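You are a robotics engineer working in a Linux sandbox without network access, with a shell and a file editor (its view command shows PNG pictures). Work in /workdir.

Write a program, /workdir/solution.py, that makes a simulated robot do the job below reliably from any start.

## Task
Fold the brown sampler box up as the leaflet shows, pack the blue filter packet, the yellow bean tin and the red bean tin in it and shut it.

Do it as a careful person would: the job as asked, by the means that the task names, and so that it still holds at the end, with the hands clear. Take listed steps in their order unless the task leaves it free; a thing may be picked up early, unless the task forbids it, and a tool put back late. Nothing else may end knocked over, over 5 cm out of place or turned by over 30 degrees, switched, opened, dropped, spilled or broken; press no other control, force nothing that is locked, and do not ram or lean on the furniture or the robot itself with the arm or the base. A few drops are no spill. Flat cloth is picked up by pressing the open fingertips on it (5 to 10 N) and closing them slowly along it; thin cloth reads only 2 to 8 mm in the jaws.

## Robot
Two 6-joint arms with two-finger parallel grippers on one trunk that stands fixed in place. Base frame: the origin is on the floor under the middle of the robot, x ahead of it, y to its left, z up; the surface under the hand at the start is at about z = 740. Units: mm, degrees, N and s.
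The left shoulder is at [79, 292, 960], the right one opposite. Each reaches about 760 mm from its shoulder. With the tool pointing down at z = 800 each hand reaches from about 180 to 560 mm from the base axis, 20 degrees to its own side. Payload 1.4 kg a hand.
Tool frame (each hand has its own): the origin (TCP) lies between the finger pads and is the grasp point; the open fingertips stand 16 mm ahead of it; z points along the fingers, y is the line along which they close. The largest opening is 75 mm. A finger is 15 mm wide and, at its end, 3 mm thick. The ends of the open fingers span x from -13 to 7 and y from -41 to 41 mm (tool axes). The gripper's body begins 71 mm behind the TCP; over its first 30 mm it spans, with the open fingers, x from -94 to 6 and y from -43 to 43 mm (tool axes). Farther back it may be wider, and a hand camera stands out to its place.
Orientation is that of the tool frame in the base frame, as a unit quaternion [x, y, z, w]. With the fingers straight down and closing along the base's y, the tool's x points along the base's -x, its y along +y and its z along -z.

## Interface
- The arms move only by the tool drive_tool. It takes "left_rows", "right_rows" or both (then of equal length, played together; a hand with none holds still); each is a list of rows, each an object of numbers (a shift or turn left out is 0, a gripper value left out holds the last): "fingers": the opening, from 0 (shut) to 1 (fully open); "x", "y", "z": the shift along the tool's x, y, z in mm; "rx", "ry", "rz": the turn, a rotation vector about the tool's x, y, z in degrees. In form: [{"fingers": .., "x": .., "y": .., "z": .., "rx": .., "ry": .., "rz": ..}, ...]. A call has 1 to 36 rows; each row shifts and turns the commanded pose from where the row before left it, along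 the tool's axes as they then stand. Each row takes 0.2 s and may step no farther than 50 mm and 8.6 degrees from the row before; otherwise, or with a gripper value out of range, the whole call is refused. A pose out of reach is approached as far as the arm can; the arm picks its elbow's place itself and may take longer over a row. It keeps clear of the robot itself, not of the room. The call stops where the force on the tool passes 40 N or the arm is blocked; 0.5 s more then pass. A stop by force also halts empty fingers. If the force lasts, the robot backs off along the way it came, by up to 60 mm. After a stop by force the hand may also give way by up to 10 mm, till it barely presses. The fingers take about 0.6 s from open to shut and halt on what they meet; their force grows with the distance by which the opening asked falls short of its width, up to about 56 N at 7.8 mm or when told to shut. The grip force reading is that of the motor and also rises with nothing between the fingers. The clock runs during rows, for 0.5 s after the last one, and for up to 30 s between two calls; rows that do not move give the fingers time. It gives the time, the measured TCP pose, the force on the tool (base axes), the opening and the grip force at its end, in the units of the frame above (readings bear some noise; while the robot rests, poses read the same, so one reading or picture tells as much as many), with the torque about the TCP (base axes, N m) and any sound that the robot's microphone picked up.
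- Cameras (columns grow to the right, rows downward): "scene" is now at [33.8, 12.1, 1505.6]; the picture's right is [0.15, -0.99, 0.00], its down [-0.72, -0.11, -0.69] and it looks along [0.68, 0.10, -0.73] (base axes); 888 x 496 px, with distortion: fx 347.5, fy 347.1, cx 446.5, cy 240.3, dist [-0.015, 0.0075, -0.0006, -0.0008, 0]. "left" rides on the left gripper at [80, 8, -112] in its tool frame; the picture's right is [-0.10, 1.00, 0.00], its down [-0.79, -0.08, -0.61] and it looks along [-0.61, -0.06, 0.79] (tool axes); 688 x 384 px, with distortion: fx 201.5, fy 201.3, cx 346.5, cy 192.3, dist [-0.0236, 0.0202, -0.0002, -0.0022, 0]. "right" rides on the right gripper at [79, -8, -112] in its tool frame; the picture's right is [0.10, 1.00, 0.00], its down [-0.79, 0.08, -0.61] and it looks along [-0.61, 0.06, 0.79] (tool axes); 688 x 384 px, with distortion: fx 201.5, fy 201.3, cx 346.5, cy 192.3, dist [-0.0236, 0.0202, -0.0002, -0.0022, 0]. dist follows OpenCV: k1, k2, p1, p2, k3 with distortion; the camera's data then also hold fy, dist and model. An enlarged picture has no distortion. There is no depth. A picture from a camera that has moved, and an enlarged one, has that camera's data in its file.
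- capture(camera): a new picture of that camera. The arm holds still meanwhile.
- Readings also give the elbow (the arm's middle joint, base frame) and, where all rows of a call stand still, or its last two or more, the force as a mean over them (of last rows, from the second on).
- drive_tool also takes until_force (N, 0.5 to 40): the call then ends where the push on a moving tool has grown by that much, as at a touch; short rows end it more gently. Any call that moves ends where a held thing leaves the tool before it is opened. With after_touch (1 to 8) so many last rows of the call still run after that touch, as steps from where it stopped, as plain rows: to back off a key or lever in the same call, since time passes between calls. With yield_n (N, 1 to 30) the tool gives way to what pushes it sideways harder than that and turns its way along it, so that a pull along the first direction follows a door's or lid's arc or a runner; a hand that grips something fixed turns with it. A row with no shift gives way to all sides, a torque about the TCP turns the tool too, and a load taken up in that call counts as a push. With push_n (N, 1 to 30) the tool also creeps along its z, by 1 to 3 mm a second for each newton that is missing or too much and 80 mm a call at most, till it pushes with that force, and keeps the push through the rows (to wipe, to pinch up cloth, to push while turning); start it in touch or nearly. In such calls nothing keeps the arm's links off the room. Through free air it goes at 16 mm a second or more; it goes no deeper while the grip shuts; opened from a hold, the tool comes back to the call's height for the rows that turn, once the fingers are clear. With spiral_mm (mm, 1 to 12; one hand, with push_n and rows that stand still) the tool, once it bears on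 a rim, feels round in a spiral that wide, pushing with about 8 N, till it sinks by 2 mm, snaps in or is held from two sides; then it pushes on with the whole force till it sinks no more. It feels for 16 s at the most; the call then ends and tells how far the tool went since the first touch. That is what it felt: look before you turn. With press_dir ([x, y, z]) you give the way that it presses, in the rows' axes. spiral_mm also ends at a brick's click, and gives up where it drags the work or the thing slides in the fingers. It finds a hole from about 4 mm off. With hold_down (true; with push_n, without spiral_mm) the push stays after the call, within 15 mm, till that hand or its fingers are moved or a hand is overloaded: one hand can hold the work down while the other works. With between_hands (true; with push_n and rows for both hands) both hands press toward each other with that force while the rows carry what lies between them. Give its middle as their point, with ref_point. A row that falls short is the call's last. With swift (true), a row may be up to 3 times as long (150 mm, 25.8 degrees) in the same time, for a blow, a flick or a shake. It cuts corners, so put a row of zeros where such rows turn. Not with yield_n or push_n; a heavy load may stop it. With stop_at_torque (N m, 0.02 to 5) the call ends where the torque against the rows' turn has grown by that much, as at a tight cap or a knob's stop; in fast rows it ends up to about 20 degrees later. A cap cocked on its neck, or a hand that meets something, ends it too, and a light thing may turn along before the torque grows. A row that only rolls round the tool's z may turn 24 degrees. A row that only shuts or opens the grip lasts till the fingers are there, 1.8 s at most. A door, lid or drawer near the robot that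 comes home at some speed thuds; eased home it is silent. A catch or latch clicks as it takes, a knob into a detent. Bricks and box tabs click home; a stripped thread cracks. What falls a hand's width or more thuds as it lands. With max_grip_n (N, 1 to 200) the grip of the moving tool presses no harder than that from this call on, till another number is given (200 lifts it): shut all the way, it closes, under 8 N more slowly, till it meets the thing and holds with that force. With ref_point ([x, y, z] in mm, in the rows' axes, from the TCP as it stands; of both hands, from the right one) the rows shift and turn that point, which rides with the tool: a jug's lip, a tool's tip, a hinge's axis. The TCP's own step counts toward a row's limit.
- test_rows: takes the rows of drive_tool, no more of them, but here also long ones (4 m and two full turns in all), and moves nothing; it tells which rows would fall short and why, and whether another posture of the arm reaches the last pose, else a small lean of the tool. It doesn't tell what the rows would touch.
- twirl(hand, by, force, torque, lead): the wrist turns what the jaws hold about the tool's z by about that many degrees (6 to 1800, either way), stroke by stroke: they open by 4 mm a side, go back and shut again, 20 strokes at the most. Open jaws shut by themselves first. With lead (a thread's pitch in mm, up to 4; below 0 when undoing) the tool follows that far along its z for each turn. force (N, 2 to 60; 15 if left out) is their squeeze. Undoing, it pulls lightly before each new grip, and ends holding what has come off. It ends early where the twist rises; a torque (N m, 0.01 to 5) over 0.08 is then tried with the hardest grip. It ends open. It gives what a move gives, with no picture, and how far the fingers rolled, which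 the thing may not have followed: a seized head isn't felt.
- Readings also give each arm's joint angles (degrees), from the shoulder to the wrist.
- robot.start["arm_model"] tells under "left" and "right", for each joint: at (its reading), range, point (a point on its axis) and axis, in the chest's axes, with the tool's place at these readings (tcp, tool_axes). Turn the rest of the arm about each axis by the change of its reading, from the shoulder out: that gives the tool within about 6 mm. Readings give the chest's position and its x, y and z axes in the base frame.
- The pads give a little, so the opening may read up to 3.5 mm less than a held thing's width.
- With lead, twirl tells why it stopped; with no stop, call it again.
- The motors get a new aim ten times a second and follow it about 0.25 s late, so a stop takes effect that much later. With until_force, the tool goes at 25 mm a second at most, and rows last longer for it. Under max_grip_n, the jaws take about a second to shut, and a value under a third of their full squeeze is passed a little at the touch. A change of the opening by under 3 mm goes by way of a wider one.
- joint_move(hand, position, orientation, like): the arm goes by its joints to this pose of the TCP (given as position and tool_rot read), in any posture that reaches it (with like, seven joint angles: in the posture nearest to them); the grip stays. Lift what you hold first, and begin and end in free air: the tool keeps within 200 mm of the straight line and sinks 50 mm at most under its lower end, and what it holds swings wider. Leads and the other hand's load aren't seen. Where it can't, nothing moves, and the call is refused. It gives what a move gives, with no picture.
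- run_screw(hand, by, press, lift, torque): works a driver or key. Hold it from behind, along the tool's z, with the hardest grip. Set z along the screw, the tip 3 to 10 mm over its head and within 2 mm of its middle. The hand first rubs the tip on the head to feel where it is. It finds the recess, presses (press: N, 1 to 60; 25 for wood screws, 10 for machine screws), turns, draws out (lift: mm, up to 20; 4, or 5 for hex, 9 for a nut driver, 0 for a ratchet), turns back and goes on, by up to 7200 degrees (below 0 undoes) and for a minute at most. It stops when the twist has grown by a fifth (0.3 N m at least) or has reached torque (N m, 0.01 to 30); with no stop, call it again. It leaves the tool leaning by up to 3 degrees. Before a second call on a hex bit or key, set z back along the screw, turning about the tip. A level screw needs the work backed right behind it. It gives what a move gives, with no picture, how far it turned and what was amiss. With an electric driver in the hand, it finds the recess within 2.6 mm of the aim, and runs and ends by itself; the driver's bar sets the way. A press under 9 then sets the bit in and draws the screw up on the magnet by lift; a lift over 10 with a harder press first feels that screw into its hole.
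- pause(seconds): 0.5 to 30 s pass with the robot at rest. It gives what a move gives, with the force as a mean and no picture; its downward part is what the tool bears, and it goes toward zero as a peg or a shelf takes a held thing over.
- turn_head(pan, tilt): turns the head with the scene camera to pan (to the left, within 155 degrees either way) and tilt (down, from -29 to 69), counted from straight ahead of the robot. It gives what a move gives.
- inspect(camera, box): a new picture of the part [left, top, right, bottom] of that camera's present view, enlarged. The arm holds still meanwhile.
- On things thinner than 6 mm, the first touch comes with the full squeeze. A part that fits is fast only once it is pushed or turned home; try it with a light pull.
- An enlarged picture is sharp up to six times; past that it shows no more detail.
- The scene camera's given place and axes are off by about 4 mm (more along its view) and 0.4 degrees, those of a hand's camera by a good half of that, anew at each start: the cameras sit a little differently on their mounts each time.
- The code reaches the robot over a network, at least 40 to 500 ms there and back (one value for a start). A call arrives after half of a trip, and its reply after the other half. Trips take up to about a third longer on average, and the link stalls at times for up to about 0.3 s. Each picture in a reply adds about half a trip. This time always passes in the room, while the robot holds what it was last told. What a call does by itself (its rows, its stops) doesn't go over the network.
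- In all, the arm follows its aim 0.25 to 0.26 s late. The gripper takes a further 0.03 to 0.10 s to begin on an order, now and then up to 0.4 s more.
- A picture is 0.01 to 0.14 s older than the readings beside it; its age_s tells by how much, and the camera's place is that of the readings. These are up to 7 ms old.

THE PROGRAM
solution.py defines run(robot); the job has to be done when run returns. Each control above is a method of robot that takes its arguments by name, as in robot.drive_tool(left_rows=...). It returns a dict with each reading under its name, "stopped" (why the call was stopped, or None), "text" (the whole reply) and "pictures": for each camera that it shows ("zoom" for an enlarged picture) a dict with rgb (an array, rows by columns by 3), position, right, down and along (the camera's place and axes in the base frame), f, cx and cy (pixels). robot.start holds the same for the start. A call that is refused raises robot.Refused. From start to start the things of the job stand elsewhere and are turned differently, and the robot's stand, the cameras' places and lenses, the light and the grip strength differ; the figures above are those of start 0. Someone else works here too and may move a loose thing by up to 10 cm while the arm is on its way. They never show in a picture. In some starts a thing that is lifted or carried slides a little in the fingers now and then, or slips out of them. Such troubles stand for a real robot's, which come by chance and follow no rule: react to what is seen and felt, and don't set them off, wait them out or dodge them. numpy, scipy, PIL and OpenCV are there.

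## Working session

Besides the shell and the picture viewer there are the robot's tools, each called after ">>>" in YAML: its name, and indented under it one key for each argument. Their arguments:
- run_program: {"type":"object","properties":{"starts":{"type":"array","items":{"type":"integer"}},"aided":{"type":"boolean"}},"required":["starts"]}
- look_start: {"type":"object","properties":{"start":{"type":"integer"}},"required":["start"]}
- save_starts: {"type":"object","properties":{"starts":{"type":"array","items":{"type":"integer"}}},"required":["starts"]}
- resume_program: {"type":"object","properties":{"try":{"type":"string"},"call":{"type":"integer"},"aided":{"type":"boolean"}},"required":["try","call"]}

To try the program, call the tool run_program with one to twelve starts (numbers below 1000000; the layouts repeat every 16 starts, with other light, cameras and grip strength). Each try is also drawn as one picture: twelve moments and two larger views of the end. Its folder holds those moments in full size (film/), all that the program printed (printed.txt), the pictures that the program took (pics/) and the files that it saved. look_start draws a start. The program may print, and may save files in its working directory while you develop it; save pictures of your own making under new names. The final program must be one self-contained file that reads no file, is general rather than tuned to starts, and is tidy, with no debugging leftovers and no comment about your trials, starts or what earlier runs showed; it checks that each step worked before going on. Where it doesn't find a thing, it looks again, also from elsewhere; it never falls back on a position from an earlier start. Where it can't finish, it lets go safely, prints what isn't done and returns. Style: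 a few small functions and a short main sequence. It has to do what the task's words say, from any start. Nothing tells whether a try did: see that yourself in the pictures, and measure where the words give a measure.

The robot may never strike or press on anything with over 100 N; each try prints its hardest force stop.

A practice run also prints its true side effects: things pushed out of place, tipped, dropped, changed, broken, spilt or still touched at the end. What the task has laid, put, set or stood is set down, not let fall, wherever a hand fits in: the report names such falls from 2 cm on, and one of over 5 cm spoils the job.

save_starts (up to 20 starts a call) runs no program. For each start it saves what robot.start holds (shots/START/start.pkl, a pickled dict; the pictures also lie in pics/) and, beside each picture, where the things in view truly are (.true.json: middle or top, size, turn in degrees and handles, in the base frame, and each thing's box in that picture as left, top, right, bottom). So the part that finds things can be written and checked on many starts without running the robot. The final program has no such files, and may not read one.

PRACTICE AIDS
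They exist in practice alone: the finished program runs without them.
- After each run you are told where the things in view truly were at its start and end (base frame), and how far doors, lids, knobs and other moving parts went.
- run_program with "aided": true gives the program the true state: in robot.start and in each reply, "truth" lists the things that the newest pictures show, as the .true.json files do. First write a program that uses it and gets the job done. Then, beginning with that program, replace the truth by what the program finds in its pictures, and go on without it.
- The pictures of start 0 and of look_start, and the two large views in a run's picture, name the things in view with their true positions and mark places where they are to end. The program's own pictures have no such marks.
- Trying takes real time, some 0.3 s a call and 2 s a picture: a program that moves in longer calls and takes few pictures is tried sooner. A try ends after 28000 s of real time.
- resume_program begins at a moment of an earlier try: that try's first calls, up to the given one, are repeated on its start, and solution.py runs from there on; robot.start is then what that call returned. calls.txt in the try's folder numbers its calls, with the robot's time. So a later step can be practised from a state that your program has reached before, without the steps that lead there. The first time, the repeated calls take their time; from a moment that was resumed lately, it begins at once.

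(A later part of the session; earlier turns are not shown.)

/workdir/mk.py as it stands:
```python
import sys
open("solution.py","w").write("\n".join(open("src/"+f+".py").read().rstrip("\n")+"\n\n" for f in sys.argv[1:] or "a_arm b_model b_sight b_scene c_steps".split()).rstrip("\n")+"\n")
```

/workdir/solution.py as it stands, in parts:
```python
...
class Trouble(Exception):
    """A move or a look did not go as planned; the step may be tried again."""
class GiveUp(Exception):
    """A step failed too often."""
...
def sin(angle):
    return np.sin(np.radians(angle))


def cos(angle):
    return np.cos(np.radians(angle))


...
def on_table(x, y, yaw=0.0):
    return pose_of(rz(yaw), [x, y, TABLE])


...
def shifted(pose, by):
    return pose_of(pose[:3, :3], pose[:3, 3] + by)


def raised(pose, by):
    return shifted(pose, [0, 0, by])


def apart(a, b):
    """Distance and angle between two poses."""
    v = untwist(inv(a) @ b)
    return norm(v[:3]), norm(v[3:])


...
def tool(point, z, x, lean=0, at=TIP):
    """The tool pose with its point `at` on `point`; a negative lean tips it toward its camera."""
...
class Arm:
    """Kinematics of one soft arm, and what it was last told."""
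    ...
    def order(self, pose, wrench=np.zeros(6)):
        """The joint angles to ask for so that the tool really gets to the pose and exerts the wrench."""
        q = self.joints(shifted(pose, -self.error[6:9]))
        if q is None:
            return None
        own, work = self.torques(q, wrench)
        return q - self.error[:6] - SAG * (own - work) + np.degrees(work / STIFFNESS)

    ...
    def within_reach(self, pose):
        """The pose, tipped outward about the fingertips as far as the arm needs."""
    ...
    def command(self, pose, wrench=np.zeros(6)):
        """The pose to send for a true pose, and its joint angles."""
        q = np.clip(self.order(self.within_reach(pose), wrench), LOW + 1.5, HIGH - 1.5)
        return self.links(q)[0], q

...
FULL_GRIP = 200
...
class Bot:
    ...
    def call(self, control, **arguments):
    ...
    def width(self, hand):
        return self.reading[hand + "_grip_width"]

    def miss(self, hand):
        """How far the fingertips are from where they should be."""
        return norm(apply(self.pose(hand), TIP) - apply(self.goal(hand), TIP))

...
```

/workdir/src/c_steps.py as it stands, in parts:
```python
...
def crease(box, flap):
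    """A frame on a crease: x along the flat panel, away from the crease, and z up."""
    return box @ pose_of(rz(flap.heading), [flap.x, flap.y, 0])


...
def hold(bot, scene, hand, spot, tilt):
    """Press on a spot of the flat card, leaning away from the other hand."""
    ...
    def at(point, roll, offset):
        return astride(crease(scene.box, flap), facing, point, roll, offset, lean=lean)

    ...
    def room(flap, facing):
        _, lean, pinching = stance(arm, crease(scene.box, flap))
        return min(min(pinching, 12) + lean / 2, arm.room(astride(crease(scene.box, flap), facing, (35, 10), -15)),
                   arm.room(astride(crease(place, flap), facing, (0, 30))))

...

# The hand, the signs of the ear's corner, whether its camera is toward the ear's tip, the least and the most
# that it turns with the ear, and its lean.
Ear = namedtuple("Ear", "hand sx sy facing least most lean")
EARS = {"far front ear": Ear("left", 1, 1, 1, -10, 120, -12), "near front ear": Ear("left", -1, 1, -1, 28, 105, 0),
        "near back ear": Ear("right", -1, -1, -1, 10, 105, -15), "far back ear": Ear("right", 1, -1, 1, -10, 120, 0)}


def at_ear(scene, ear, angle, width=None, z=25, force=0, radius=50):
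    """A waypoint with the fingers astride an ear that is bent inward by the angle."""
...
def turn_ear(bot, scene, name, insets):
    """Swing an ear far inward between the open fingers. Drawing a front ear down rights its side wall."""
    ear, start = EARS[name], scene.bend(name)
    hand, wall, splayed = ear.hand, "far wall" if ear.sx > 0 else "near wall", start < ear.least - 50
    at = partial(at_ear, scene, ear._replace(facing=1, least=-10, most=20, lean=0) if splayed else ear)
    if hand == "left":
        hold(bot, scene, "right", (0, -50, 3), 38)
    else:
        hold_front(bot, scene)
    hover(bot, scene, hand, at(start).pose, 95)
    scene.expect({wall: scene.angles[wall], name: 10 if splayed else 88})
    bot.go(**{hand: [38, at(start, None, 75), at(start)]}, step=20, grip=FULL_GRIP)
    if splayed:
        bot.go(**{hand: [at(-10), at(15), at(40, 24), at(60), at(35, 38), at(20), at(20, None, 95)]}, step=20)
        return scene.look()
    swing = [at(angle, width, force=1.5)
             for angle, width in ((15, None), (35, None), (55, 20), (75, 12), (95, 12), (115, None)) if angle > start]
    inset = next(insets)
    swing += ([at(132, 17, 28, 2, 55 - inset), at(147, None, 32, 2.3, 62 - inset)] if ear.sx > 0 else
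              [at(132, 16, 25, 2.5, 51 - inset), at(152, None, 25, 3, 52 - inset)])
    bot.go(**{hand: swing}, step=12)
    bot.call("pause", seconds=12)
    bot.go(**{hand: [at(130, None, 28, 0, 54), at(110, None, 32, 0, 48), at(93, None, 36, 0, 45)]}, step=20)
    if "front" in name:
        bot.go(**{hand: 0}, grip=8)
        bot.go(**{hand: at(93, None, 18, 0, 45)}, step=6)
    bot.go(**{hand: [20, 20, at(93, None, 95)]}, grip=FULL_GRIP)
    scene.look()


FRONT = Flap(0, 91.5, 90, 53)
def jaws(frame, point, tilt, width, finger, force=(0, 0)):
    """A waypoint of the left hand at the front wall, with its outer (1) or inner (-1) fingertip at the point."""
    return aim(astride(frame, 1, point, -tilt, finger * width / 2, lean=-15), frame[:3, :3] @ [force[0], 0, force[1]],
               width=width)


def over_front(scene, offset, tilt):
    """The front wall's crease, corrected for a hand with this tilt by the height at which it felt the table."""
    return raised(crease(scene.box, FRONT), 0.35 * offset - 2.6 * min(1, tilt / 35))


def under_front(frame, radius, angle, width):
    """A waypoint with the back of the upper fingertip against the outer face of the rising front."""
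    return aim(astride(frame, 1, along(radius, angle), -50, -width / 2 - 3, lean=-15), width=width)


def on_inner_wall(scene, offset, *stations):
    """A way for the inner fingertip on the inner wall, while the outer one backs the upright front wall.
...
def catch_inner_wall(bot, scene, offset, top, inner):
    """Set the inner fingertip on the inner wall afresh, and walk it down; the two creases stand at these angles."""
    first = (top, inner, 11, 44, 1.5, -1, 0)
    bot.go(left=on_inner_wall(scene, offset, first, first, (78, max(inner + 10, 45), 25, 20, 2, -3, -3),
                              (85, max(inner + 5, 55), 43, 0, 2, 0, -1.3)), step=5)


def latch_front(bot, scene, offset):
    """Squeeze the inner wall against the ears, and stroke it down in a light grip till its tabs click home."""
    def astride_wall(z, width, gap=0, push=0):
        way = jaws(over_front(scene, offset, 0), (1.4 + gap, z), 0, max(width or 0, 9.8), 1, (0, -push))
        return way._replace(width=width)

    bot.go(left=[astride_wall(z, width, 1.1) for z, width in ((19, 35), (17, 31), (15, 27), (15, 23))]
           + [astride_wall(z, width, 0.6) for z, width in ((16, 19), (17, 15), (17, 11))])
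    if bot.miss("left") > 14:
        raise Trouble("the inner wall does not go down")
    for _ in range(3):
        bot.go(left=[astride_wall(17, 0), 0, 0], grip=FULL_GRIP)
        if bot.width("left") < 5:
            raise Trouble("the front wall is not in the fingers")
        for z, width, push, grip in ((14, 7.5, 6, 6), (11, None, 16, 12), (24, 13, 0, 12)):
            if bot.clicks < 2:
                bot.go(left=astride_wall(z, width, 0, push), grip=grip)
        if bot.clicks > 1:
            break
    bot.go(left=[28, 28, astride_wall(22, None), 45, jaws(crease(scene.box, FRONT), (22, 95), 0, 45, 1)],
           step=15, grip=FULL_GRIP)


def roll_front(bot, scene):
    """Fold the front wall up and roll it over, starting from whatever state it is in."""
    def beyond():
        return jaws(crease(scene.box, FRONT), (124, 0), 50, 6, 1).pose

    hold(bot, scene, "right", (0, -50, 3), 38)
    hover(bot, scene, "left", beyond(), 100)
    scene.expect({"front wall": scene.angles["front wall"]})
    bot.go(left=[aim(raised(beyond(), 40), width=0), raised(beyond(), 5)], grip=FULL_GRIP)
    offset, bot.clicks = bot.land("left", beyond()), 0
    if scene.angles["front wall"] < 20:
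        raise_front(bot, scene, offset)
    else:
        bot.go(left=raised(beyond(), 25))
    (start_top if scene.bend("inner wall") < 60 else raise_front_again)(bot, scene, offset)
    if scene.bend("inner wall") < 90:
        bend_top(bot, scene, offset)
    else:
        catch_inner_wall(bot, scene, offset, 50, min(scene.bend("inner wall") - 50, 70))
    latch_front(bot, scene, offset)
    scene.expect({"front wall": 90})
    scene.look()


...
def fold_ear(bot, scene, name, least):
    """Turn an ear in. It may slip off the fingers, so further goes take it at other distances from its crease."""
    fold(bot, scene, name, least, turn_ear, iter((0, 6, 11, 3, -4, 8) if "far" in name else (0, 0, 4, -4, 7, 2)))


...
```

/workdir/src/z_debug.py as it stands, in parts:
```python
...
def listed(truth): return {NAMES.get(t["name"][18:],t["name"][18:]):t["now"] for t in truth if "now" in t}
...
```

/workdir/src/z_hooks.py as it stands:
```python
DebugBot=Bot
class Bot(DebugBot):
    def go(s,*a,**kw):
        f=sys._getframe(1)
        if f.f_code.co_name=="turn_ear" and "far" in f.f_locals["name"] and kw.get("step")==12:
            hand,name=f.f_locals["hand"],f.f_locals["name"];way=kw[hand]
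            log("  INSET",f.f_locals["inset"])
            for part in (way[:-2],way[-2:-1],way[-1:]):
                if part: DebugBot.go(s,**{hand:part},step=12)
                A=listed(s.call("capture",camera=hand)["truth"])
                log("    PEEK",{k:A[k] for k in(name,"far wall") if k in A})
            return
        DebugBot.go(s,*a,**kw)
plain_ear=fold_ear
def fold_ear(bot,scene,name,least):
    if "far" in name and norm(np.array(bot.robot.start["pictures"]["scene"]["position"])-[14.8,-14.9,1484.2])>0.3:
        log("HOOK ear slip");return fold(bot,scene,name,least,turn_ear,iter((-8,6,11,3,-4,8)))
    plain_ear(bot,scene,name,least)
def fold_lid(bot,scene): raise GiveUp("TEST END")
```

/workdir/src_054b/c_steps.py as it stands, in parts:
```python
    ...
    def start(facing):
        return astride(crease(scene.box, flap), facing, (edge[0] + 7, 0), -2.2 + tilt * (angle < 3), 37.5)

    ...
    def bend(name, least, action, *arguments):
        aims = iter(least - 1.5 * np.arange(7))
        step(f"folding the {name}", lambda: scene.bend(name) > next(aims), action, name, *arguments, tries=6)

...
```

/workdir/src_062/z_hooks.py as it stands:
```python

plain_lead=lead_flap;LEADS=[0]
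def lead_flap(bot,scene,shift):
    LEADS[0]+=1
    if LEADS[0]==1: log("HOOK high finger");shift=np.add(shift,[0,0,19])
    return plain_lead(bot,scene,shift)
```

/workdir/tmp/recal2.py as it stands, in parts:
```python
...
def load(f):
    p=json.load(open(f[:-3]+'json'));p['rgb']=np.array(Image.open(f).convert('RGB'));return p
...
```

View /workdir/tmp/a.png

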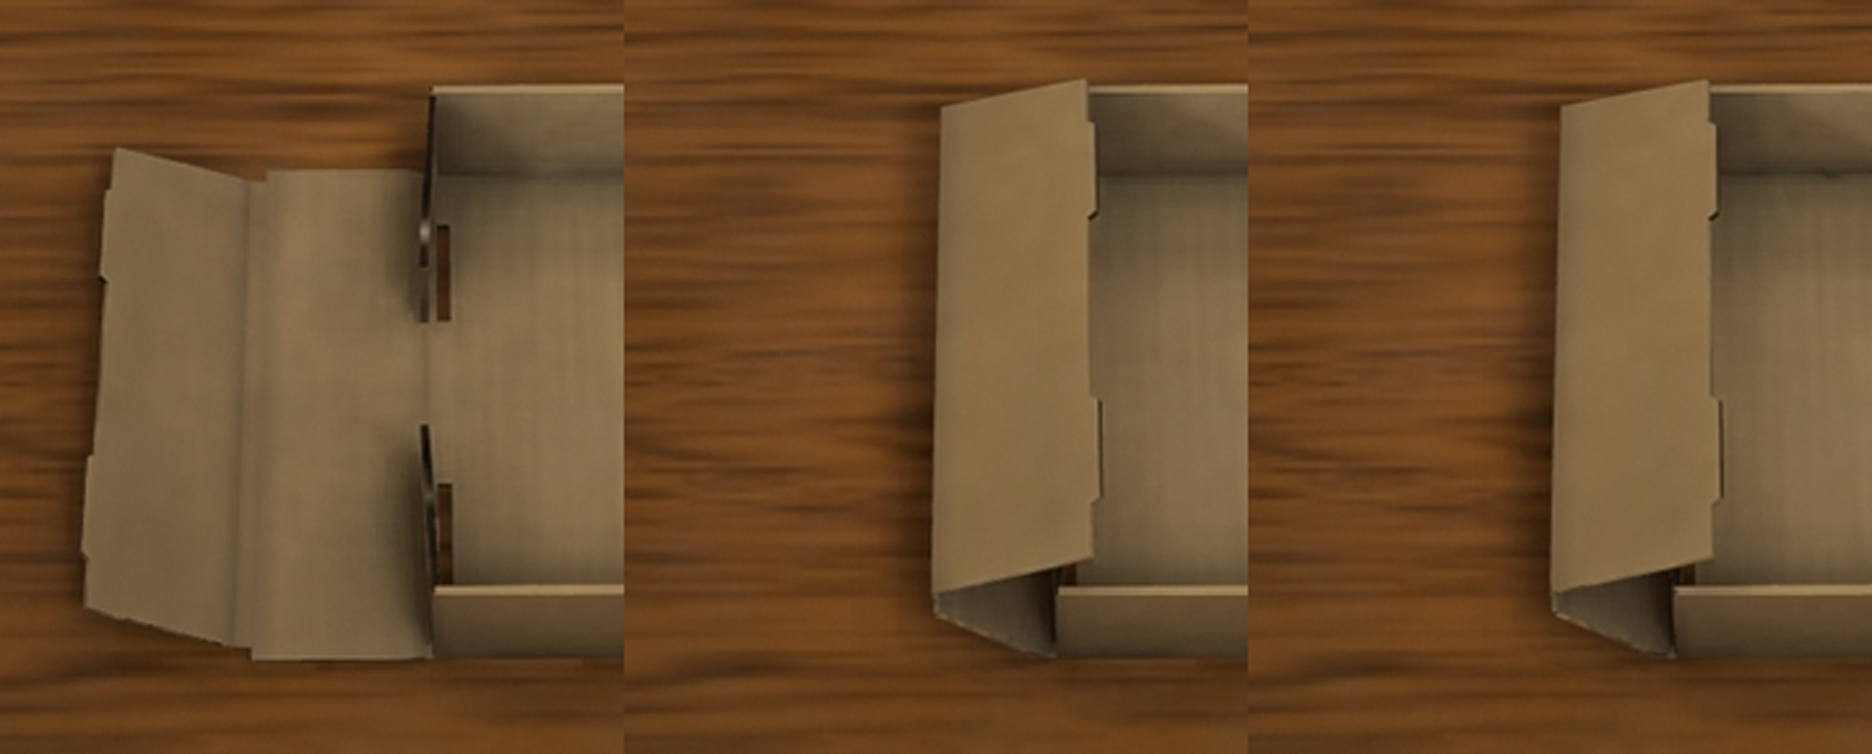

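```bash
cd /workdir && cp -r src src_065 && python3 - <<'E'
p='src/c_steps.py';s=open(p).read()
def rep(a,b):
    global s
    assert s.count(a)==1,a
    s=s.replace(a,b)
rep('''# The hand, the signs of the ear's corner, whether its camera is toward the ear's tip, the least and the most
# that it turns with the ear, and its lean.
Ear = namedtuple("Ear", "hand sx sy facing least most lean")
EARS = {"far front ear": Ear("left", 1, 1, 1, -10, 120, -12), "near front ear": Ear("left", -1, 1, -1, 28, 105, 0),
        "near back ear": Ear("right", -1, -1, -1, 10, 105, -15), "far back ear": Ear("right", 1, -1, 1, -10, 120, 0)}
''','''# The hand, the signs of the ear's corner, whether its camera is toward the ear's tip, the least and the most
# that it turns with the ear, its lean, and the last waypoints of its swing.
Ear = namedtuple("Ear", "hand sx sy facing least most lean end")
EARS = {"far front ear": Ear("left", 1, 1, 1, -10, 145, -12, ((135, 9, 27, 1.4, 49), (155, None, 28, 1.4, 49))),
        "near front ear": Ear("left", -1, 1, -1, 28, 105, 0, ((132, 16, 25, 2.5, 51), (152, None, 25, 3, 52))),
        "near back ear": Ear("right", -1, -1, -1, 10, 105, -15, ((132, 16, 25, 2.5, 51), (152, None, 25, 3, 52))),
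        "far back ear": Ear("right", 1, -1, 1, -10, 120, 0, ((132, 17, 28, 2, 55), (147, None, 32, 2.3, 62)))}
''')
rep('''    if hand == "left":
        hold(bot, scene, "right", (0, -50, 3), 38)
''','''    if hand == "left":
        hold(bot, scene, "right", (0, -118 if ear.sx > 0 else -50, 3), 38)
''')
rep('''    swing += ([at(132, 17, 28, 2, 55 - inset), at(147, None, 32, 2.3, 62 - inset)] if ear.sx > 0 else
              [at(132, 16, 25, 2.5, 51 - inset), at(152, None, 25, 3, 52 - inset)])
    bot.go(**{hand: swing}, step=12)
''','''    bot.go(**{hand: swing + [at(*station, radius - inset) for *station, radius in ear.end]}, step=12)
''')
rep("[at(130, None, 28, 0, 54), at(110,","[at(130, None, 28, 0, 51), at(110,")
rep("(135, 9, 27","(135, 8.5, 27")
rep('''iter((0, 6, 11, 3, -4, 8) if "far" in name else (0, 0, 4, -4, 7, 2))''','''iter((0, 3, 7, -3, 10, 0))''')
old=s[s.index('def latch_front('):s.index('def roll_front(')]
rep(old,'''def level_top(bot, scene, offset):
    """Press the wall top level under the inner finger's pad, in case the inner wall's crease took all the bend."""
    bot.go(left=on_inner_wall(scene, offset, (35, 85, 7, 56, 1, -2, 0), (40, 84, 7, 56, 1, -3, -4),
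                              (60, 64, 7, 56, 1, -5, -16), (92, 32, 7, 56, 1, -2, -22)), step=4)
    bot.call("pause", seconds=4)


# Strokes down the inner wall: the fingertips' height, the opening, the push, the hand's tilt and the grip.
# The tilted hand grips the inner wall by its foot alone, so that a steep wall top has room to come level.
PLAIN_STROKE = ((14, 7.5, 6, 0, 6), (11, None, 16, 0, 12), (24, 13, 0, 0, 12))
TILTED_STROKE = ((19, 14, 0, -8, 12), (18, 0, 0, -8, 12), (11, None, 19, -8, 12), (24, 16, 0, 0, 12))
HARD_STROKE = ((19, 14, 0, -8, 19), (18, 0, 0, -8, 19), (12, None, 25, -8, 19), (24, 16, 0, 0, 12))


def latch_front(bot, scene, offset):
    """Squeeze the inner wall against the ears, and stroke it down in a light grip till its tabs click home."""
    def astride_wall(z, width, push=0, tilt=0, gap=0):
        slack = -36 * sin(tilt)
        return jaws(over_front(scene, offset, 0), (1.4 + gap + slack, z), tilt, max(width or 0, 9.8 + slack), 1,
                    (-tilt * push / 25, -push))._replace(width=width)

    bot.go(left=[astride_wall(z, width, gap=1.1) for z, width in ((19, 35), (17, 31), (15, 27), (15, 23))]
           + [astride_wall(z, width, gap=0.6) for z, width in ((16, 19), (17, 15), (17, 11))])
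    if bot.miss("left") > 14:
        raise Trouble("the inner wall does not go down")
    for stroke in (PLAIN_STROKE, TILTED_STROKE, HARD_STROKE, PLAIN_STROKE):
        bot.go(left=[astride_wall(17, 0), 0, 0], grip=FULL_GRIP)
        if bot.width("left") < 5:
            raise Trouble("the front wall is not in the fingers")
        for *station, grip in stroke:
            if bot.clicks < 2:
                bot.go(left=astride_wall(*station), grip=grip)
        if bot.clicks > 1:
            break
    bot.go(left=[28, 28, astride_wall(22, None), 45, jaws(crease(scene.box, FRONT), (22, 95), 0, 45, 1)],
           step=15, grip=FULL_GRIP)


''')
rep('''    else:
        catch_inner_wall(bot, scene, offset, 50,''','''    else:
        level_top(bot, scene, offset)
        catch_inner_wall(bot, scene, offset, 50,''')
open(p,'w').write(s)
E
python3 - <<'E'
import pickle
modes={167:'old',151:'old',154:'',0:'bad',1:'bad',2:'bad',3:'bad',10:'bad',4:'bad plain',5:'bad plain',8:'bad plain',9:'bad plain'}
M={tuple(float(v) for v in pickle.load(open(f'/workdir/shots/{n}/start.pkl','rb'))['pictures']['scene']['position']):m for n,m in modes.items()}
open('/workdir/src/z_hooks.py','w').write('MODES=%r\n'%M+'''
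def mode(bot): return MODES[min(MODES,key=lambda k:norm(np.array(k)-bot.robot.start["pictures"]["scene"]["position"]))]
def peek(s,hand,*names):
    if MOCK: return
    A=listed(s.call("capture",camera=hand)["truth"]);log("    PEEK",{SHORT[k]:A[k] for k in names if k in A})
DebugBot=Bot
SPLIT=[False]
class Bot(DebugBot):
    def go(s,*a,**kw):
        f=sys._getframe(1)
        ear=f.f_code.co_name=="turn_ear" and f.f_locals["name"]=="far front ear" and "step" in kw
        if ear and kw["step"]==12 and SPLIT[0]:
            for part in kw["left"]: DebugBot.go(s,left=part,step=12);peek(s,"left","far front ear","far wall")
            return
        if ear and "swing" in f.f_locals and kw["step"]==20: peek(s,"left","far front ear","far wall")
        DebugBot.go(s,*a,**kw)
        if ear: peek(s,"left","far front ear","far wall")
        if f.f_code.co_name=="level_top": peek(s,"left","front wall","wall top","inner wall")
plain_ear=fold_ear
def fold_ear(bot,scene,name,least):
    if name=="far front ear" and "old" in mode(bot):
        global hold
        new,h=EARS[name],hold
        EARS[name]=new._replace(most=120,end=EARS["far back ear"].end);hold=lambda b,s,hand,spot,t:h(b,s,hand,(0,-50,3),t)
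        insets=iter((0,11,6))
        for i in range(3):
            if scene.bend(name)<79:
                log("HOOK old ear",i);SPLIT[0]=i==2;turn_ear(bot,scene,name,insets)
        EARS[name],hold,SPLIT[0]=new,h,False
    plain_ear(bot,scene,name,least)
plain_roll=roll_front
ROLLS=[0]
def roll_front(bot,scene):
    global start_top,bend_top,TILTED_STROKE,HARD_STROKE
    keep=start_top,bend_top,TILTED_STROKE,HARD_STROKE
    ROLLS[0]+=1
    if ROLLS[0]==1 and "bad" in mode(bot):
        log("HOOK",mode(bot))
        def start_top(bot,scene,offset):
            bot.go(left=[under_front(over_front(scene, offset, 50), 69, angle, 20.4) for angle in (52, 66, 80, 94)], step=12)
        def bend_top(bot,scene,offset):
            bot.go(left=on_inner_wall(scene,offset,(8,20,8,48,.5,-2.2,0),(8,22,34,48,1,-2,0),(15,50,36,42,1,-3,-2),(25,70,36,30,1,-2,-3)),step=5)
            bot.go(left=on_inner_wall(scene,offset,(25,70,36,30,1,-2,-3),(50,88,43,0,2,0,-1.3),(70,70,43,0,2,0,-1.3)),step=5)
        if "plain" in mode(bot): TILTED_STROKE=HARD_STROKE=()
    try: plain_roll(bot,scene)
    finally: start_top,bend_top,TILTED_STROKE,HARD_STROKE=keep
def fold_lid(bot,scene): raise GiveUp("TEST END")
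''')
E
python3 mk.py a_arm b_model b_sight b_scene c_steps z_debug z_hooks && cat mock.py | head -50 && timeout 300 python3 mock.py 9 | tail -5; grep -E "HOOK|GIVEUP|TROUBLE|latch" log.txt | head -30
python3 - <<'E'
import sys,pickle;sys.path.insert(0,'/workdir')
import os;os.chdir('/workdir/tmp')
from solution import *
st=pickle.load(open('/workdir/shots/9/start.pkl','rb'))
L,R=Arm('left',st),Arm('right',st)
class S: pass
for x in(325,350,380,415,430):
  for y,yaw in((-85,5),(-110,-5)):
    s=S();s.box=on_table(x,y,yaw);e=EARS['far front ear']
    p=at_ear(s,e,*e.end[1]).pose
    h=s.box@tool((0,-118,3),[0,sin(38),-cos(38)],[0,-1,0],at=(7,0,16))
    b=shifted(shifted(raised(h,6),-85*h[:3,2]),[-20,-50,0])
    w=on_inner_wall(s,0,(35,85,7,56,1,-2,0),(92,32,7,56,1,-2,-22))
    print(x,y,'ear %.0f'%L.room(p),L.order(p),'hold %.0f %.0f'%(R.room(h),R.room(b)),R.order(h),'level %.0f'%min(L.room(a.pose) for a in w),[a.width for a in w])
E
```

```text
import sys,pickle,os,json,glob,numpy as np
os.makedirs("tmp/mock",exist_ok=True);src=open("solution.py").read();os.chdir("tmp/mock")
S=type(sys)("s");exec(compile(src,"solution.py","exec"),S.__dict__);S.MOCK=True
globals().update({k:v for k,v in S.__dict__.items() if not k.startswith("__")})
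def stack(): 
    f=sys._getframe();o=[]
    while f: o.append(f);f=f.f_back
    return o
class Robot:
    class Refused(Exception): pass
    def __init__(s,n):
        s.start=pickle.load(open(f"../../shots/{n}/start.pkl","rb"));s.T={h:read_pose(s.start,h) for h in SIDE};s.t=0;s.w={h:75 for h in SIDE};s.worst={}
        s.start["truth"]=[t for f in glob.glob(f"../../shots/{n}/pics/*.true.json") for t in (lambda d:d if isinstance(d,list) else d["things"])(json.load(open(f)))]
    def reply(s,dt):
        s.t+=dt;r=dict(t=s.t,stopped=None,text="",truth=[],pictures={k:s.start["pictures"].get(k,s.start["pictures"]["scene"]) for k in("left","right","scene","zoom")})
        names=[f.f_code.co_name for f in stack()]
        for h,T in s.T.items():
            w=s.w[h]
            if w<3: w=53 if "pick" in names or "put" in names else 8.5 if "hold_front" in names or "latch_front" in names else 2.5
            r.update({h+"_position":T[:3,3],h+"_tool_rot":Rotation.from_matrix(T[:3,:3]).as_quat(),h+"_ft_force":np.array([0,0,5.1*("land" in names)]),h+"_torque":np.zeros(3),h+"_grip_width":w,h+"_grip_force":0})
        return r
    def note(s,hands):
        fr=[f for f in stack() if f.f_code.co_name=="bend" or f.f_code.co_name=="step"]
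        who=next(f.f_code.co_name for f in stack()[3:] if f.f_code.co_name not in("call","go","land","lift","travel","hover"))
        key=((fr[0].f_locals.get("what") if fr else ""),who);b=S.BOT[0]
        d=norm(apply(s.T["left"],WRIST)-apply(s.T["right"],WRIST));o=s.worst.setdefault(key,[999,99,0,0,999])
        o[0]=min(o[0],d)
        for h in hands:
            q=b.arms[h].joints(s.T[h]);m=np.minimum(q-LOW,HIGH-q)
            if m.min()<o[1]: o[1]=m.min();o[2]=m.argmin()+1
            o[4]=min(o[4],apply(s.T[h],WRIST)[0]-30,apply(s.T[h],CAMERA)[0]-13 if apply(s.T[h],CAMERA)[2]<930 else 999)
        o[3]=max(o[3],TIPPED[0]);TIPPED[0]=0
    def drive_tool(s,max_grip_n=None,**kw):
        for i in range(len(list(kw.values())[0])):
            for k,rows in kw.items():
                r=rows[i];h=k[:-5];v=np.array([r[c] for c in("x","y","z","rx","ry","rz")]);assert norm(v[:3])<=50 and norm(v[3:])<=8.6 and len(rows)<=36
                s.T[h]=s.T[h]@twist(v);s.w[h]=r.get("fingers",s.w[h]/75)*75
            s.note([k[:-5] for k in kw])
        return s.reply(.2*len(rows)+.8)
    def joint_move(s,hand,position,orientation,like): s.T[hand]=pose_of(Rotation.from_quat(orientation).as_matrix(),position);s.note([hand]);return s.reply(2)
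    def pause(s,seconds): return s.reply(seconds)
    def capture(s,**k): return s.reply(.3)
    inspect=turn_head=capture
TIPPED=[0];wr=S.Arm.within_reach
def within(s,p): o=wr(s,p);TIPPED[0]=max(TIPPED[0],apart(o,p)[1]*(apply(p,TIP)[2]<800 or "lid" in str([f.f_code.co_name for f in stack()[:8]]))*(sys._getframe(1).f_code.co_name=="command"));return o
S.Arm.within_reach=within
LAY={0:(305,450,720),1:(305,340,740),2:(205,340,575),3:(200,393,572),4:(295,445,610),5:(245,390,630),6:(215,350,570),8:(305,445,700),9:(214,510,541),10:(190,295,515),11:(295,505,620),12:(295,345,645),13:(245,342,595),14:(245,350,640),15:(308,345,700)}
def read_box(s,*a):
    f=[f.f_code.co_name for f in stack()];a=s.angles;n=s.touched[-1] if s.touched else None
    if "pinch" in f: a[n]+=5
START 9
Not done: TEST END, and all that comes after it
  t 644 calls 340
325 -85 ear 13 [ 45.2  53.4  69.2  59.6 101.6 105.5] hold 28 2 [  5.2  25.6 132.   21.6  52.  -89.7] level 2 [23.8, 27.2, 27.2]
325 -110 ear 20 [ 47.5  61.9  52.5  66.  101.9  97.6] hold 29 4 [  0.2  20.1 141.8  13.5  52.2 -83.5] level 13 [23.8, 27.2, 27.2]
350 -85 ear 15 [ 43.1  57.9  60.3  63.4 101.7 103.4] hold 28 4 [  4.8  29.2 125.3  24.9  52.  -90.3] level 11 [23.8, 27.2, 27.2]
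350 -110 ear 14 [ 45.4  68.6  39.4  72.1 101.9  95.6] hold 35 7 [  0.1  23.6 135.6  16.2  52.2 -83.5] level 21 [23.8, 27.2, 27.2]
380 -85 ear 17 [ 40.8  65.1  46.3  69.7 101.8 101. ] hold 27 5 [  4.4  33.6 117.   29.1  52.  -90.8] level 21 [23.8, 27.2, 27.2]
380 -110 ear -99 None hold 34 9 [  0.1  27.9 127.9  19.6  52.2 -83.5] level 31 [23.8, 27.2, 27.2]
415 -85 ear -99 None hold 27 7 [  4.   39.  106.7  34.3  52.  -91.3] level 32 [23.8, 27.2, 27.2]
415 -110 ear -99 None hold 34 12 [  0.1  32.9 118.4  23.9  52.2 -83.5] level 43 [23.8, 27.2, 27.2]
430 -85 ear -99 None hold 26 7 [  3.8  41.5 102.   36.6  52.  -91.5] level 37 [23.8, 27.2, 27.2]
430 -110 ear -99 None hold 34 13 [  0.1  35.2 114.1  25.9  52.2 -83.5] level 45 [23.8, 27.2, 27.2]grep: log.txt: No such file or directory
```

```bash
cd /workdir && grep -E "HOOK|GIVEUP|TROUBLE|latch|level" tmp/mock/log.txt | cut -c1-120| head -30
python3 - <<'E'
import sys,pickle;sys.path.insert(0,'/workdir')
import os;os.chdir('/workdir/tmp')
from solution import *
st=pickle.load(open('/workdir/shots/9/start.pkl','rb'))
L=Arm('left',st)
class S: pass
new=EARS['far front ear'];old=new._replace(most=120,end=EARS["far back ear"].end)
for x,y,yaw,err in((380,-95,0,0),(412,-105,-2,0),(430,-110,-5,0),(378,-98,.6,1)):
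    L.error=err*np.array([0,-0.7,-0.6,-3.2,1.1,3.2,-16,-0.5,-5.6,1.2,0.2,-5.1,-0.2,-0.2,0])
    s=S();s.box=on_table(x,y,yaw)
    for e in(old,new):
        ps=[at_ear(s,e,a).pose for a in(-30,60,95,115)]+[at_ear(s,e,*k).pose for k in e.end]
        print(x,e.most,[round(apart(p,L.within_reach(p))[1]) for p in ps],L.command(ps[-1])[1])
E
```

```text
225 HOOK bad plain
234    .latch_front:7 l tip [-0.  88.  16.2] e [-0.  0. -0.] 0.0 F [0 0 0] w 11.0 g 0
235    .latch_front:12 l tip [-0.  88.  16.2] e [-0.  0. -0.] 0.0 F [0 0 0] w 8.5 g 0
236    .latch_front:17 l tip [-4.4 92.   7.7] e [-4.4  4.  -5.5] 1.3 F [0 0 0] w 7.5 g 0
237    .latch_front:17 l tip [-12.   98.7  -4.2] e [-12.   10.7 -14.4] 3.4 F [0 0 0] w 7.5 g 0
238    .latch_front:17 l tip [-0.  86.4 23.2] e [-0.  0. -0.] 0.0 F [0 0 0] w 13.0 g 0
239    .latch_front:12 l tip [-0.  88.  16.2] e [-0.  0. -0.] 0.0 F [0 0 0] w 8.5 g 0
240    .latch_front:12 l tip [-0.  88.  16.2] e [-0.  0. -0.] 0.0 F [0 0 0] w 8.5 g 0
241    .latch_front:12 l tip [-0.  88.  16.2] e [-0.  0. -0.] 0.0 F [0 0 0] w 8.5 g 0
242    .latch_front:17 l tip [-4.4 92.   7.7] e [-4.4  4.  -5.5] 1.3 F [0 0 0] w 7.5 g 0
243    .latch_front:17 l tip [-12.   98.7  -4.2] e [-12.   10.7 -14.4] 3.4 F [0 0 0] w 7.5 g 0
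244    .latch_front:17 l tip [-0.  86.4 23.2] e [-0.  0. -0.] 0.0 F [0 0 0] w 13.0 g 0
245    .latch_front:20 l tip [-0. 91. 95.] e [-0.  0. -0.] 0.0 F [0 0 0] w 45.0 g 0
256    .latch_front:7 l tip [-0.  88.  16.2] e [-0.  0. -0.] 0.0 F [0 0 0] w 11.0 g 0
257    .latch_front:12 l tip [-0.  88.  16.2] e [-0.  0. -0.] 0.0 F [0 0 0] w 8.5 g 0
258    .latch_front:17 l tip [-4.4 92.   7.7] e [-4.4  4.  -5.5] 1.3 F [0 0 0] w 7.5 g 0
259    .latch_front:17 l tip [-12.   98.7  -4.2] e [-12.   10.7 -14.4] 3.4 F [0 0 0] w 7.5 g 0
260    .latch_front:17 l tip [-0.  86.4 23.2] e [-0.  0. -0.] 0.0 F [0 0 0] w 13.0 g 0
261    .latch_front:12 l tip [-0.  88.  16.2] e [-0.  0. -0.] 0.0 F [0 0 0] w 8.5 g 0
262    .latch_front:17 l tip [-0.  90.6 17.2] e [-0.  0. -0.] 0.0 F [0 0 0] w 14.0 g 0
263    .latch_front:17 l tip [-0.  90.6 16.2] e [-0.  0. -0.] 0.0 F [0 0 0] w 8.5 g 0
264    .latch_front:17 l tip [-16.9 120.1  -6.9] e [-16.9  29.5 -16.1] 7.3 F [0 0 0] w 8.5 g 0
265    .latch_front:17 l tip [-0.  84.9 23.2] e [-0.  0. -0.] 0.0 F [0 0 0] w 16.0 g 0
266    .latch_front:12 l tip [-0.  88.  16.2] e [-0.  0. -0.] 0.0 F [0 0 0] w 8.5 g 0
267    .latch_front:17 l tip [-0.  90.6 17.2] e [-0.  0. -0.] 0.0 F [0 0 0] w 14.0 g 0
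268    .latch_front:17 l tip [-0.  90.6 16.2] e [-0.  0. -0.] 0.0 F [0 0 0] w 8.5 g 0
269    .latch_front:17 l tip [-22.3 129.3 -10.1] e [-22.3  38.7 -20.3] 9.6 F [0 0 0] w 8.5 g 0
270    .latch_front:17 l tip [-0.  84.9 23.2] e [-0.  0. -0.] 0.0 F [0 0 0] w 16.0 g 0
271    .latch_front:12 l tip [-0.  88.  16.2] e [-0.  0. -0.] 0.0 F [0 0 0] w 8.5 g 0
272    .latch_front:17 l tip [-4.4 92.   7.7] e [-4.4  4.  -5.5] 1.3 F [0 0 0] w 7.5 g 0
380 120 [0, 0, 0, 0, 0, 0] [ 43.4  66.5  42.5  66.3 101.5  73. ]
380 145 [0, 0, 0, 0, 0, 0] [ 41.8  71.1  34.3  74.9 101.9  96.9]
412 120 [3, 0, 0, 0, 1, 5] [ 41.9  71.3  33.4  65.  101.2  69.5]
412 145 [3, 0, 0, 0, 2, 7] [ 40.4  71.6  33.7  67.2 101.9  93.5]
430 120 [9, 0, 0, 2, 6, 9] [ 41.1  72.1  32.2  60.5 100.9  65.7]
430 145 [9, 0, 0, 2, 7, 11] [ 39.7  73.1  31.4  63.3 101.9  89.7]
378 120 [0, 0, 0, 0, 0, 0] [ 42.5  73.5  29.4  76.9 100.4  69.5]
378 145 [0, 0, 0, 0, 0, 2] [ 40.9  73.1  31.   78.6 100.8  93.5]
```

>>> run_program:
  starts: [167,151,154,0,1,2,3,10,4,5,8,9]
  aided: true

```text
start 167: the program ran to its end; ended at 752 s after 433 calls; force stops 0; side effects: none; picture: runs/067_start167/film.png
truly, at the start (base frame, mm): brown sampler box middle [452.0, -240.0, 741.0], turned 163.0 degrees; blue filter packet middle [577.0, 77.0, 749.0], turned -61.0 degrees; brown sampler box inside top [452.0, -241.0, 743.0], turned 163.0 degrees; yellow bean tin middle [370.0, 163.0, 750.0], turned 146.0 degrees; red bean tin middle [362.0, 38.0, 750.0], turned 66.0 degrees; brown sampler box right side middle [344.0, -207.0, 741.0], turned to 0.0 degrees (shut 90.0, open 0.0); brown sampler box right back ear middle [311.0, -320.0, 741.0], turned to 0.0 degrees (shut 90.0, open 0.0); brown sampler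 box right front ear middle [378.0, -95.0, 741.0], turned to -0.0 degrees (shut 90.0, open 0.0); brown sampler box back wall middle [419.0, -353.0, 741.0], turned to -0.0 degrees (shut 90.0, open 0.0); brown sampler box front wall middle [486.0, -126.0, 741.0], turned to -0.0 degrees (shut 90.0, open 0.0); brown sampler box wall top middle [495.0, -98.0, 741.0], turned to -0.0 degrees (shut 90.0, open 0.0); brown sampler box left side middle [561.0, -272.0, 741.0], turned to 0.0 degrees (shut 90.0, open 0.0); brown sampler box inner wall middle [503.0, -70.0, 741.0], turned to -0.0 degrees (shut 90.0, open 0.0); brown sampler box right lid wing middle [287.0, -435.0, 741.0], turned to 0.0 degrees (shut 90.0, open 0.0); brown sampler box left back ear middle [527.0, -385.0, 741.0], turned to 0.0 degrees (shut 90.0, open 0.0); brown sampler box lid middle [386.0, -461.0, 741.0], turned to 0.0 degrees (shut 90.0, open 0.0)
truly, at the end (base frame, mm): brown sampler box middle [375.0, -86.0, 741.0], turned 179.0 degrees; blue filter packet middle [502.0, 254.0, 749.0], turned -61.0 degrees; brown sampler box inside top [375.0, -88.0, 743.0], turned 179.0 degrees; yellow bean tin middle [318.0, 254.0, 750.0], turned 146.0 degrees; red bean tin middle [409.0, 251.0, 750.0], turned 66.0 degrees; brown sampler box lid flap middle [370.0, -426.0, 742.0], turned to 0.0 degrees (shut 90.0, open 0.0); brown sampler box right lid wing middle [269.0, -320.0, 742.0], turned to 0.2 degrees (shut 90.0, open 0.0); brown sampler box lid middle [372.0, -318.0, 741.0], turned to -0.0 degrees (shut 90.0, open 0.0); brown sampler box left lid wing middle [475.0, -322.0, 742.0], turned to 0.5 degrees (shut 90.0, open 0.0); brown sampler box right back ear middle [316.0, -177.0, 769.0], turned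 to 83.0 degrees (shut 90.0, open 0.0); brown sampler box back wall middle [373.0, -205.0, 741.0], turned to 0.0 degrees (shut 90.0, open 0.0); brown sampler box left back ear middle [431.0, -174.0, 768.0], turned to 93.2 degrees (shut 90.0, open 0.0)
truly, parts that move: brown sampler box right side turns from 90 (shut) to 0 (open) degrees: 0 at the start, 0 to 157.7 on the way, 88.9 at the end; brown sampler box right back ear turns from 90 (shut) to 0 (open) degrees: 0 at the start, -68 to 140.6 on the way, 83 at the end; brown sampler box right front ear turns from 90 (shut) to 0 (open) degrees: -0 at the start, -68.1 to 149.3 on the way, 89.6 at the end; brown sampler box back wall turns from 90 (shut) to 0 (open) degrees: -0 at the start, -0.1 to 1.6 on the way, 0 at the end; brown sampler box front wall turns from 90 (shut) to 0 (open) degrees: -0 at the start, -0.4 to 90.7 on the way, 89.5 at the end; brown sampler box wall top turns from 90 (shut) to 0 (open) degrees: -0 at the start, -0.1 to 97.2 on the way, 81.9 at the end; brown sampler box left side turns from 90 (shut) to 0 (open) degrees: 0 at the start, 0 to 157.1 on the way, 89.7 at the end; brown sampler box inner wall turns from 90 (shut) to 0 (open) degrees: -0 at the start, -0.1 to 105.9 on the way, 97.3 at the end
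Not done: TEST END, and all that comes after it

start 151: the program ran to its end; ended at 844 s after 452 calls; force stops 1, the hardest at 40 N; side effects: none; picture: runs/067_start151/film.png
truly, at the start (base frame, mm): brown sampler box middle [452.0, -240.0, 741.0], turned 163.0 degrees; blue filter packet middle [577.0, 77.0, 749.0], turned -61.0 degrees; brown sampler box inside top [452.0, -241.0, 743.0], turned 163.0 degrees; yellow bean tin middle [370.0, 163.0, 750.0], turned 146.0 degrees; red bean tin middle [362.0, 38.0, 750.0], turned 66.0 degrees; brown sampler box right side middle [344.0, -207.0, 741.0], turned to 0.0 degrees (shut 90.0, open 0.0); brown sampler box right front ear middle [378.0, -95.0, 741.0], turned to -0.0 degrees (shut 90.0, open 0.0); brown sampler box right back ear middle [311.0, -320.0, 741.0], turned to 0.0 degrees (shut 90.0, open 0.0); brown sampler box front wall middle [486.0, -126.0, 741.0], turned to -0.0 degrees (shut 90.0, open 0.0); brown sampler box wall top middle [495.0, -98.0, 741.0], turned to -0.0 degrees (shut 90.0, open 0.0); brown sampler box back wall middle [419.0, -353.0, 741.0], turned to -0.0 degrees (shut 90.0, open 0.0); brown sampler box inner wall middle [503.0, -70.0, 741.0], turned to -0.0 degrees (shut 90.0, open 0.0); brown sampler box left side middle [561.0, -272.0, 741.0], turned to 0.0 degrees (shut 90.0, open 0.0); brown sampler box left front ear middle [594.0, -159.0, 741.0], turned to -0.0 degrees (shut 90.0, open 0.0); brown sampler box right lid wing middle [287.0, -435.0, 741.0], turned to 0.0 degrees (shut 90.0, open 0.0); brown sampler box left back ear middle [527.0, -385.0, 741.0], turned to 0.0 degrees (shut 90.0, open 0.0)
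truly, at the end (base frame, mm): brown sampler box middle [364.0, -95.0, 741.0], turned -177.0 degrees; blue filter packet middle [500.0, 264.0, 749.0], turned -61.0 degrees; brown sampler box inside top [364.0, -96.0, 743.0], turned -177.0 degrees; yellow bean tin middle [316.0, 264.0, 750.0], turned 146.0 degrees; red bean tin middle [408.0, 263.0, 750.0], turned 67.0 degrees; brown sampler box lid flap middle [380.0, -434.0, 742.0], turned to 0.1 degrees (shut 90.0, open 0.0); brown sampler box right lid wing middle [272.0, -334.0, 742.0], turned to 0.2 degrees (shut 90.0, open 0.0); brown sampler box lid middle [375.0, -326.0, 741.0], turned to -0.0 degrees (shut 90.0, open 0.0); brown sampler box right back ear middle [310.0, -190.0, 769.0], turned to 81.9 degrees (shut 90.0, open 0.0); brown sampler box left lid wing middle [478.0, -324.0, 742.0], turned to 0.4 degrees (shut 90.0, open 0.0); brown sampler box back wall middle [369.0, -213.0, 741.0], turned to 0.0 degrees (shut 90.0, open 0.0); brown sampler box left back ear middle [426.0, -178.0, 769.0], turned to 93.5 degrees (shut 90.0, open 0.0)
truly, parts that move: brown sampler box right side turns from 90 (shut) to 0 (open) degrees: 0 at the start, 0 to 158 on the way, 88.8 at the end; brown sampler box right front ear turns from 90 (shut) to 0 (open) degrees: -0 at the start, -69.1 to 137.6 on the way, 89.6 at the end; brown sampler box right back ear turns from 90 (shut) to 0 (open) degrees: 0 at the start, -69.1 to 141.6 on the way, 81.9 at the end; brown sampler box front wall turns from 90 (shut) to 0 (open) degrees: -0 at the start, -0.3 to 91.7 on the way, 89.6 at the end; brown sampler box wall top turns from 90 (shut) to 0 (open) degrees: -0 at the start, -0.1 to 79.7 on the way, 78.6 at the end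; brown sampler box back wall turns from 90 (shut) to 0 (open) degrees: -0 at the start, -0.7 to 0.8 on the way, 0 at the end; brown sampler box inner wall turns from 90 (shut) to 0 (open) degrees: -0 at the start, -0.1 to 111.5 on the way, 100.5 at the end; brown sampler box left side turns from 90 (shut) to 0 (open) degrees: 0 at the start, 0 to 157.3 on the way, 88.8 at the end
Not done: TEST END, and all that comes after it

start 154: the program ran to its end; ended at 684 s after 395 calls; force stops 0; side effects: none; picture: runs/067_start154/film.png
truly, at the start (base frame, mm): brown sampler box middle [314.0, -264.0, 741.0], turned 156.0 degrees; blue filter packet middle [545.0, 106.0, 749.0], turned -144.0 degrees; brown sampler box inside top [313.0, -265.0, 743.0], turned 156.0 degrees; yellow bean tin middle [235.0, 114.0, 750.0], turned 67.0 degrees; red bean tin middle [478.0, -42.0, 750.0], turned 164.0 degrees; brown sampler box right side middle [210.0, -217.0, 741.0], turned to 0.0 degrees (shut 90.0, open 0.0); brown sampler box front wall middle [362.0, -156.0, 741.0], turned to -0.0 degrees (shut 90.0, open 0.0); brown sampler box left side middle [417.0, -310.0, 741.0], turned to -0.0 degrees (shut 90.0, open 0.0); brown sampler box inner wall middle [386.0, -101.0, 741.0], turned to -0.0 degrees (shut 90.0, open 0.0); brown sampler box back wall middle [265.0, -371.0, 741.0], turned to -0.0 degrees (shut 90.0, open 0.0); brown sampler box right front ear middle [259.0, -110.0, 741.0], turned to -0.0 degrees (shut 90.0, open 0.0); brown sampler box wall top middle [374.0, -128.0, 741.0], turned to -0.0 degrees (shut 90.0, open 0.0); brown sampler box right back ear middle [162.0, -325.0, 741.0], turned to 0.0 degrees (shut 90.0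, open 0.0); brown sampler box left front ear middle [465.0, -203.0, 741.0], turned to -0.0 degrees (shut 90.0, open 0.0); brown sampler box left back ear middle [369.0, -417.0, 741.0], turned to 0.0 degrees (shut 90.0, open 0.0); brown sampler box lid middle [219.0, -475.0, 741.0], turned to 0.0 degrees (shut 90.0, open 0.0)
truly, at the end (base frame, mm): brown sampler box middle [357.0, -88.0, 742.0], turned 179.0 degrees; blue filter packet middle [418.0, 267.0, 749.0], turned -144.0 degrees; brown sampler box inside top [357.0, -90.0, 743.0], turned 179.0 degrees; yellow bean tin middle [327.0, 268.0, 750.0], turned 67.0 degrees; red bean tin middle [506.0, 268.0, 750.0], turned 168.0 degrees; brown sampler box lid flap middle [351.0, -428.0, 742.0], turned to 0.0 degrees (shut 90.0, open 0.0); brown sampler box right lid wing middle [250.0, -321.0, 742.0], turned to 0.4 degrees (shut 90.0, open 0.0); brown sampler box lid middle [353.0, -319.0, 741.0], turned to 0.0 degrees (shut 90.0, open 0.0); brown sampler box left lid wing middle [456.0, -325.0, 742.0], turned to 0.7 degrees (shut 90.0, open 0.0); leaflet middle [597.0, -519.0, 873.0], turned -102.0 degrees; brown sampler box right back ear middle [298.0, -178.0, 768.0], turned to 83.9 degrees (shut 90.0, open 0.0); brown sampler box back wall middle [355.0, -206.0, 742.0], turned to -0.0 degrees (shut 90.0, open 0.0); brown sampler box left back ear middle [413.0, -175.0, 769.0], turned to 94.2 degrees (shut 90.0, open 0.0)
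truly, parts that move: brown sampler box right side turns from 90 (shut) to 0 (open) degrees: 0 at the start, 0 to 154.1 on the way, 89.5 at the end; brown sampler box front wall turns from 90 (shut) to 0 (open) degrees: -0 at the start, -0.4 to 90.9 on the way, 89.5 at the end; brown sampler box left side turns from 90 (shut) to 0 (open) degrees: -0 at the start, -0 to 152.1 on the way, 88.9 at the end; brown sampler box inner wall turns from 90 (shut) to 0 (open) degrees: -0 at the start, -0.5 to 110.3 on the way, 98.3 at the end; brown sampler box back wall turns from 90 (shut) to 0 (open) degrees: -0 at the start, -0.5 to 0.3 on the way, -0 at the end; brown sampler box right front ear turns from 90 (shut) to 0 (open) degrees: -0 at the start, -56.5 to 145.8 on the way, 89.6 at the end; brown sampler box wall top turns from 90 (shut) to 0 (open) degrees: -0 at the start, -0 to 97.6 on the way, 80.8 at the end; brown sampler box right back ear turns from 90 (shut) to 0 (open) degrees: 0 at the start, -56.5 to 142.3 on the way, 83.9 at the end
Not done: TEST END, and all that comes after it

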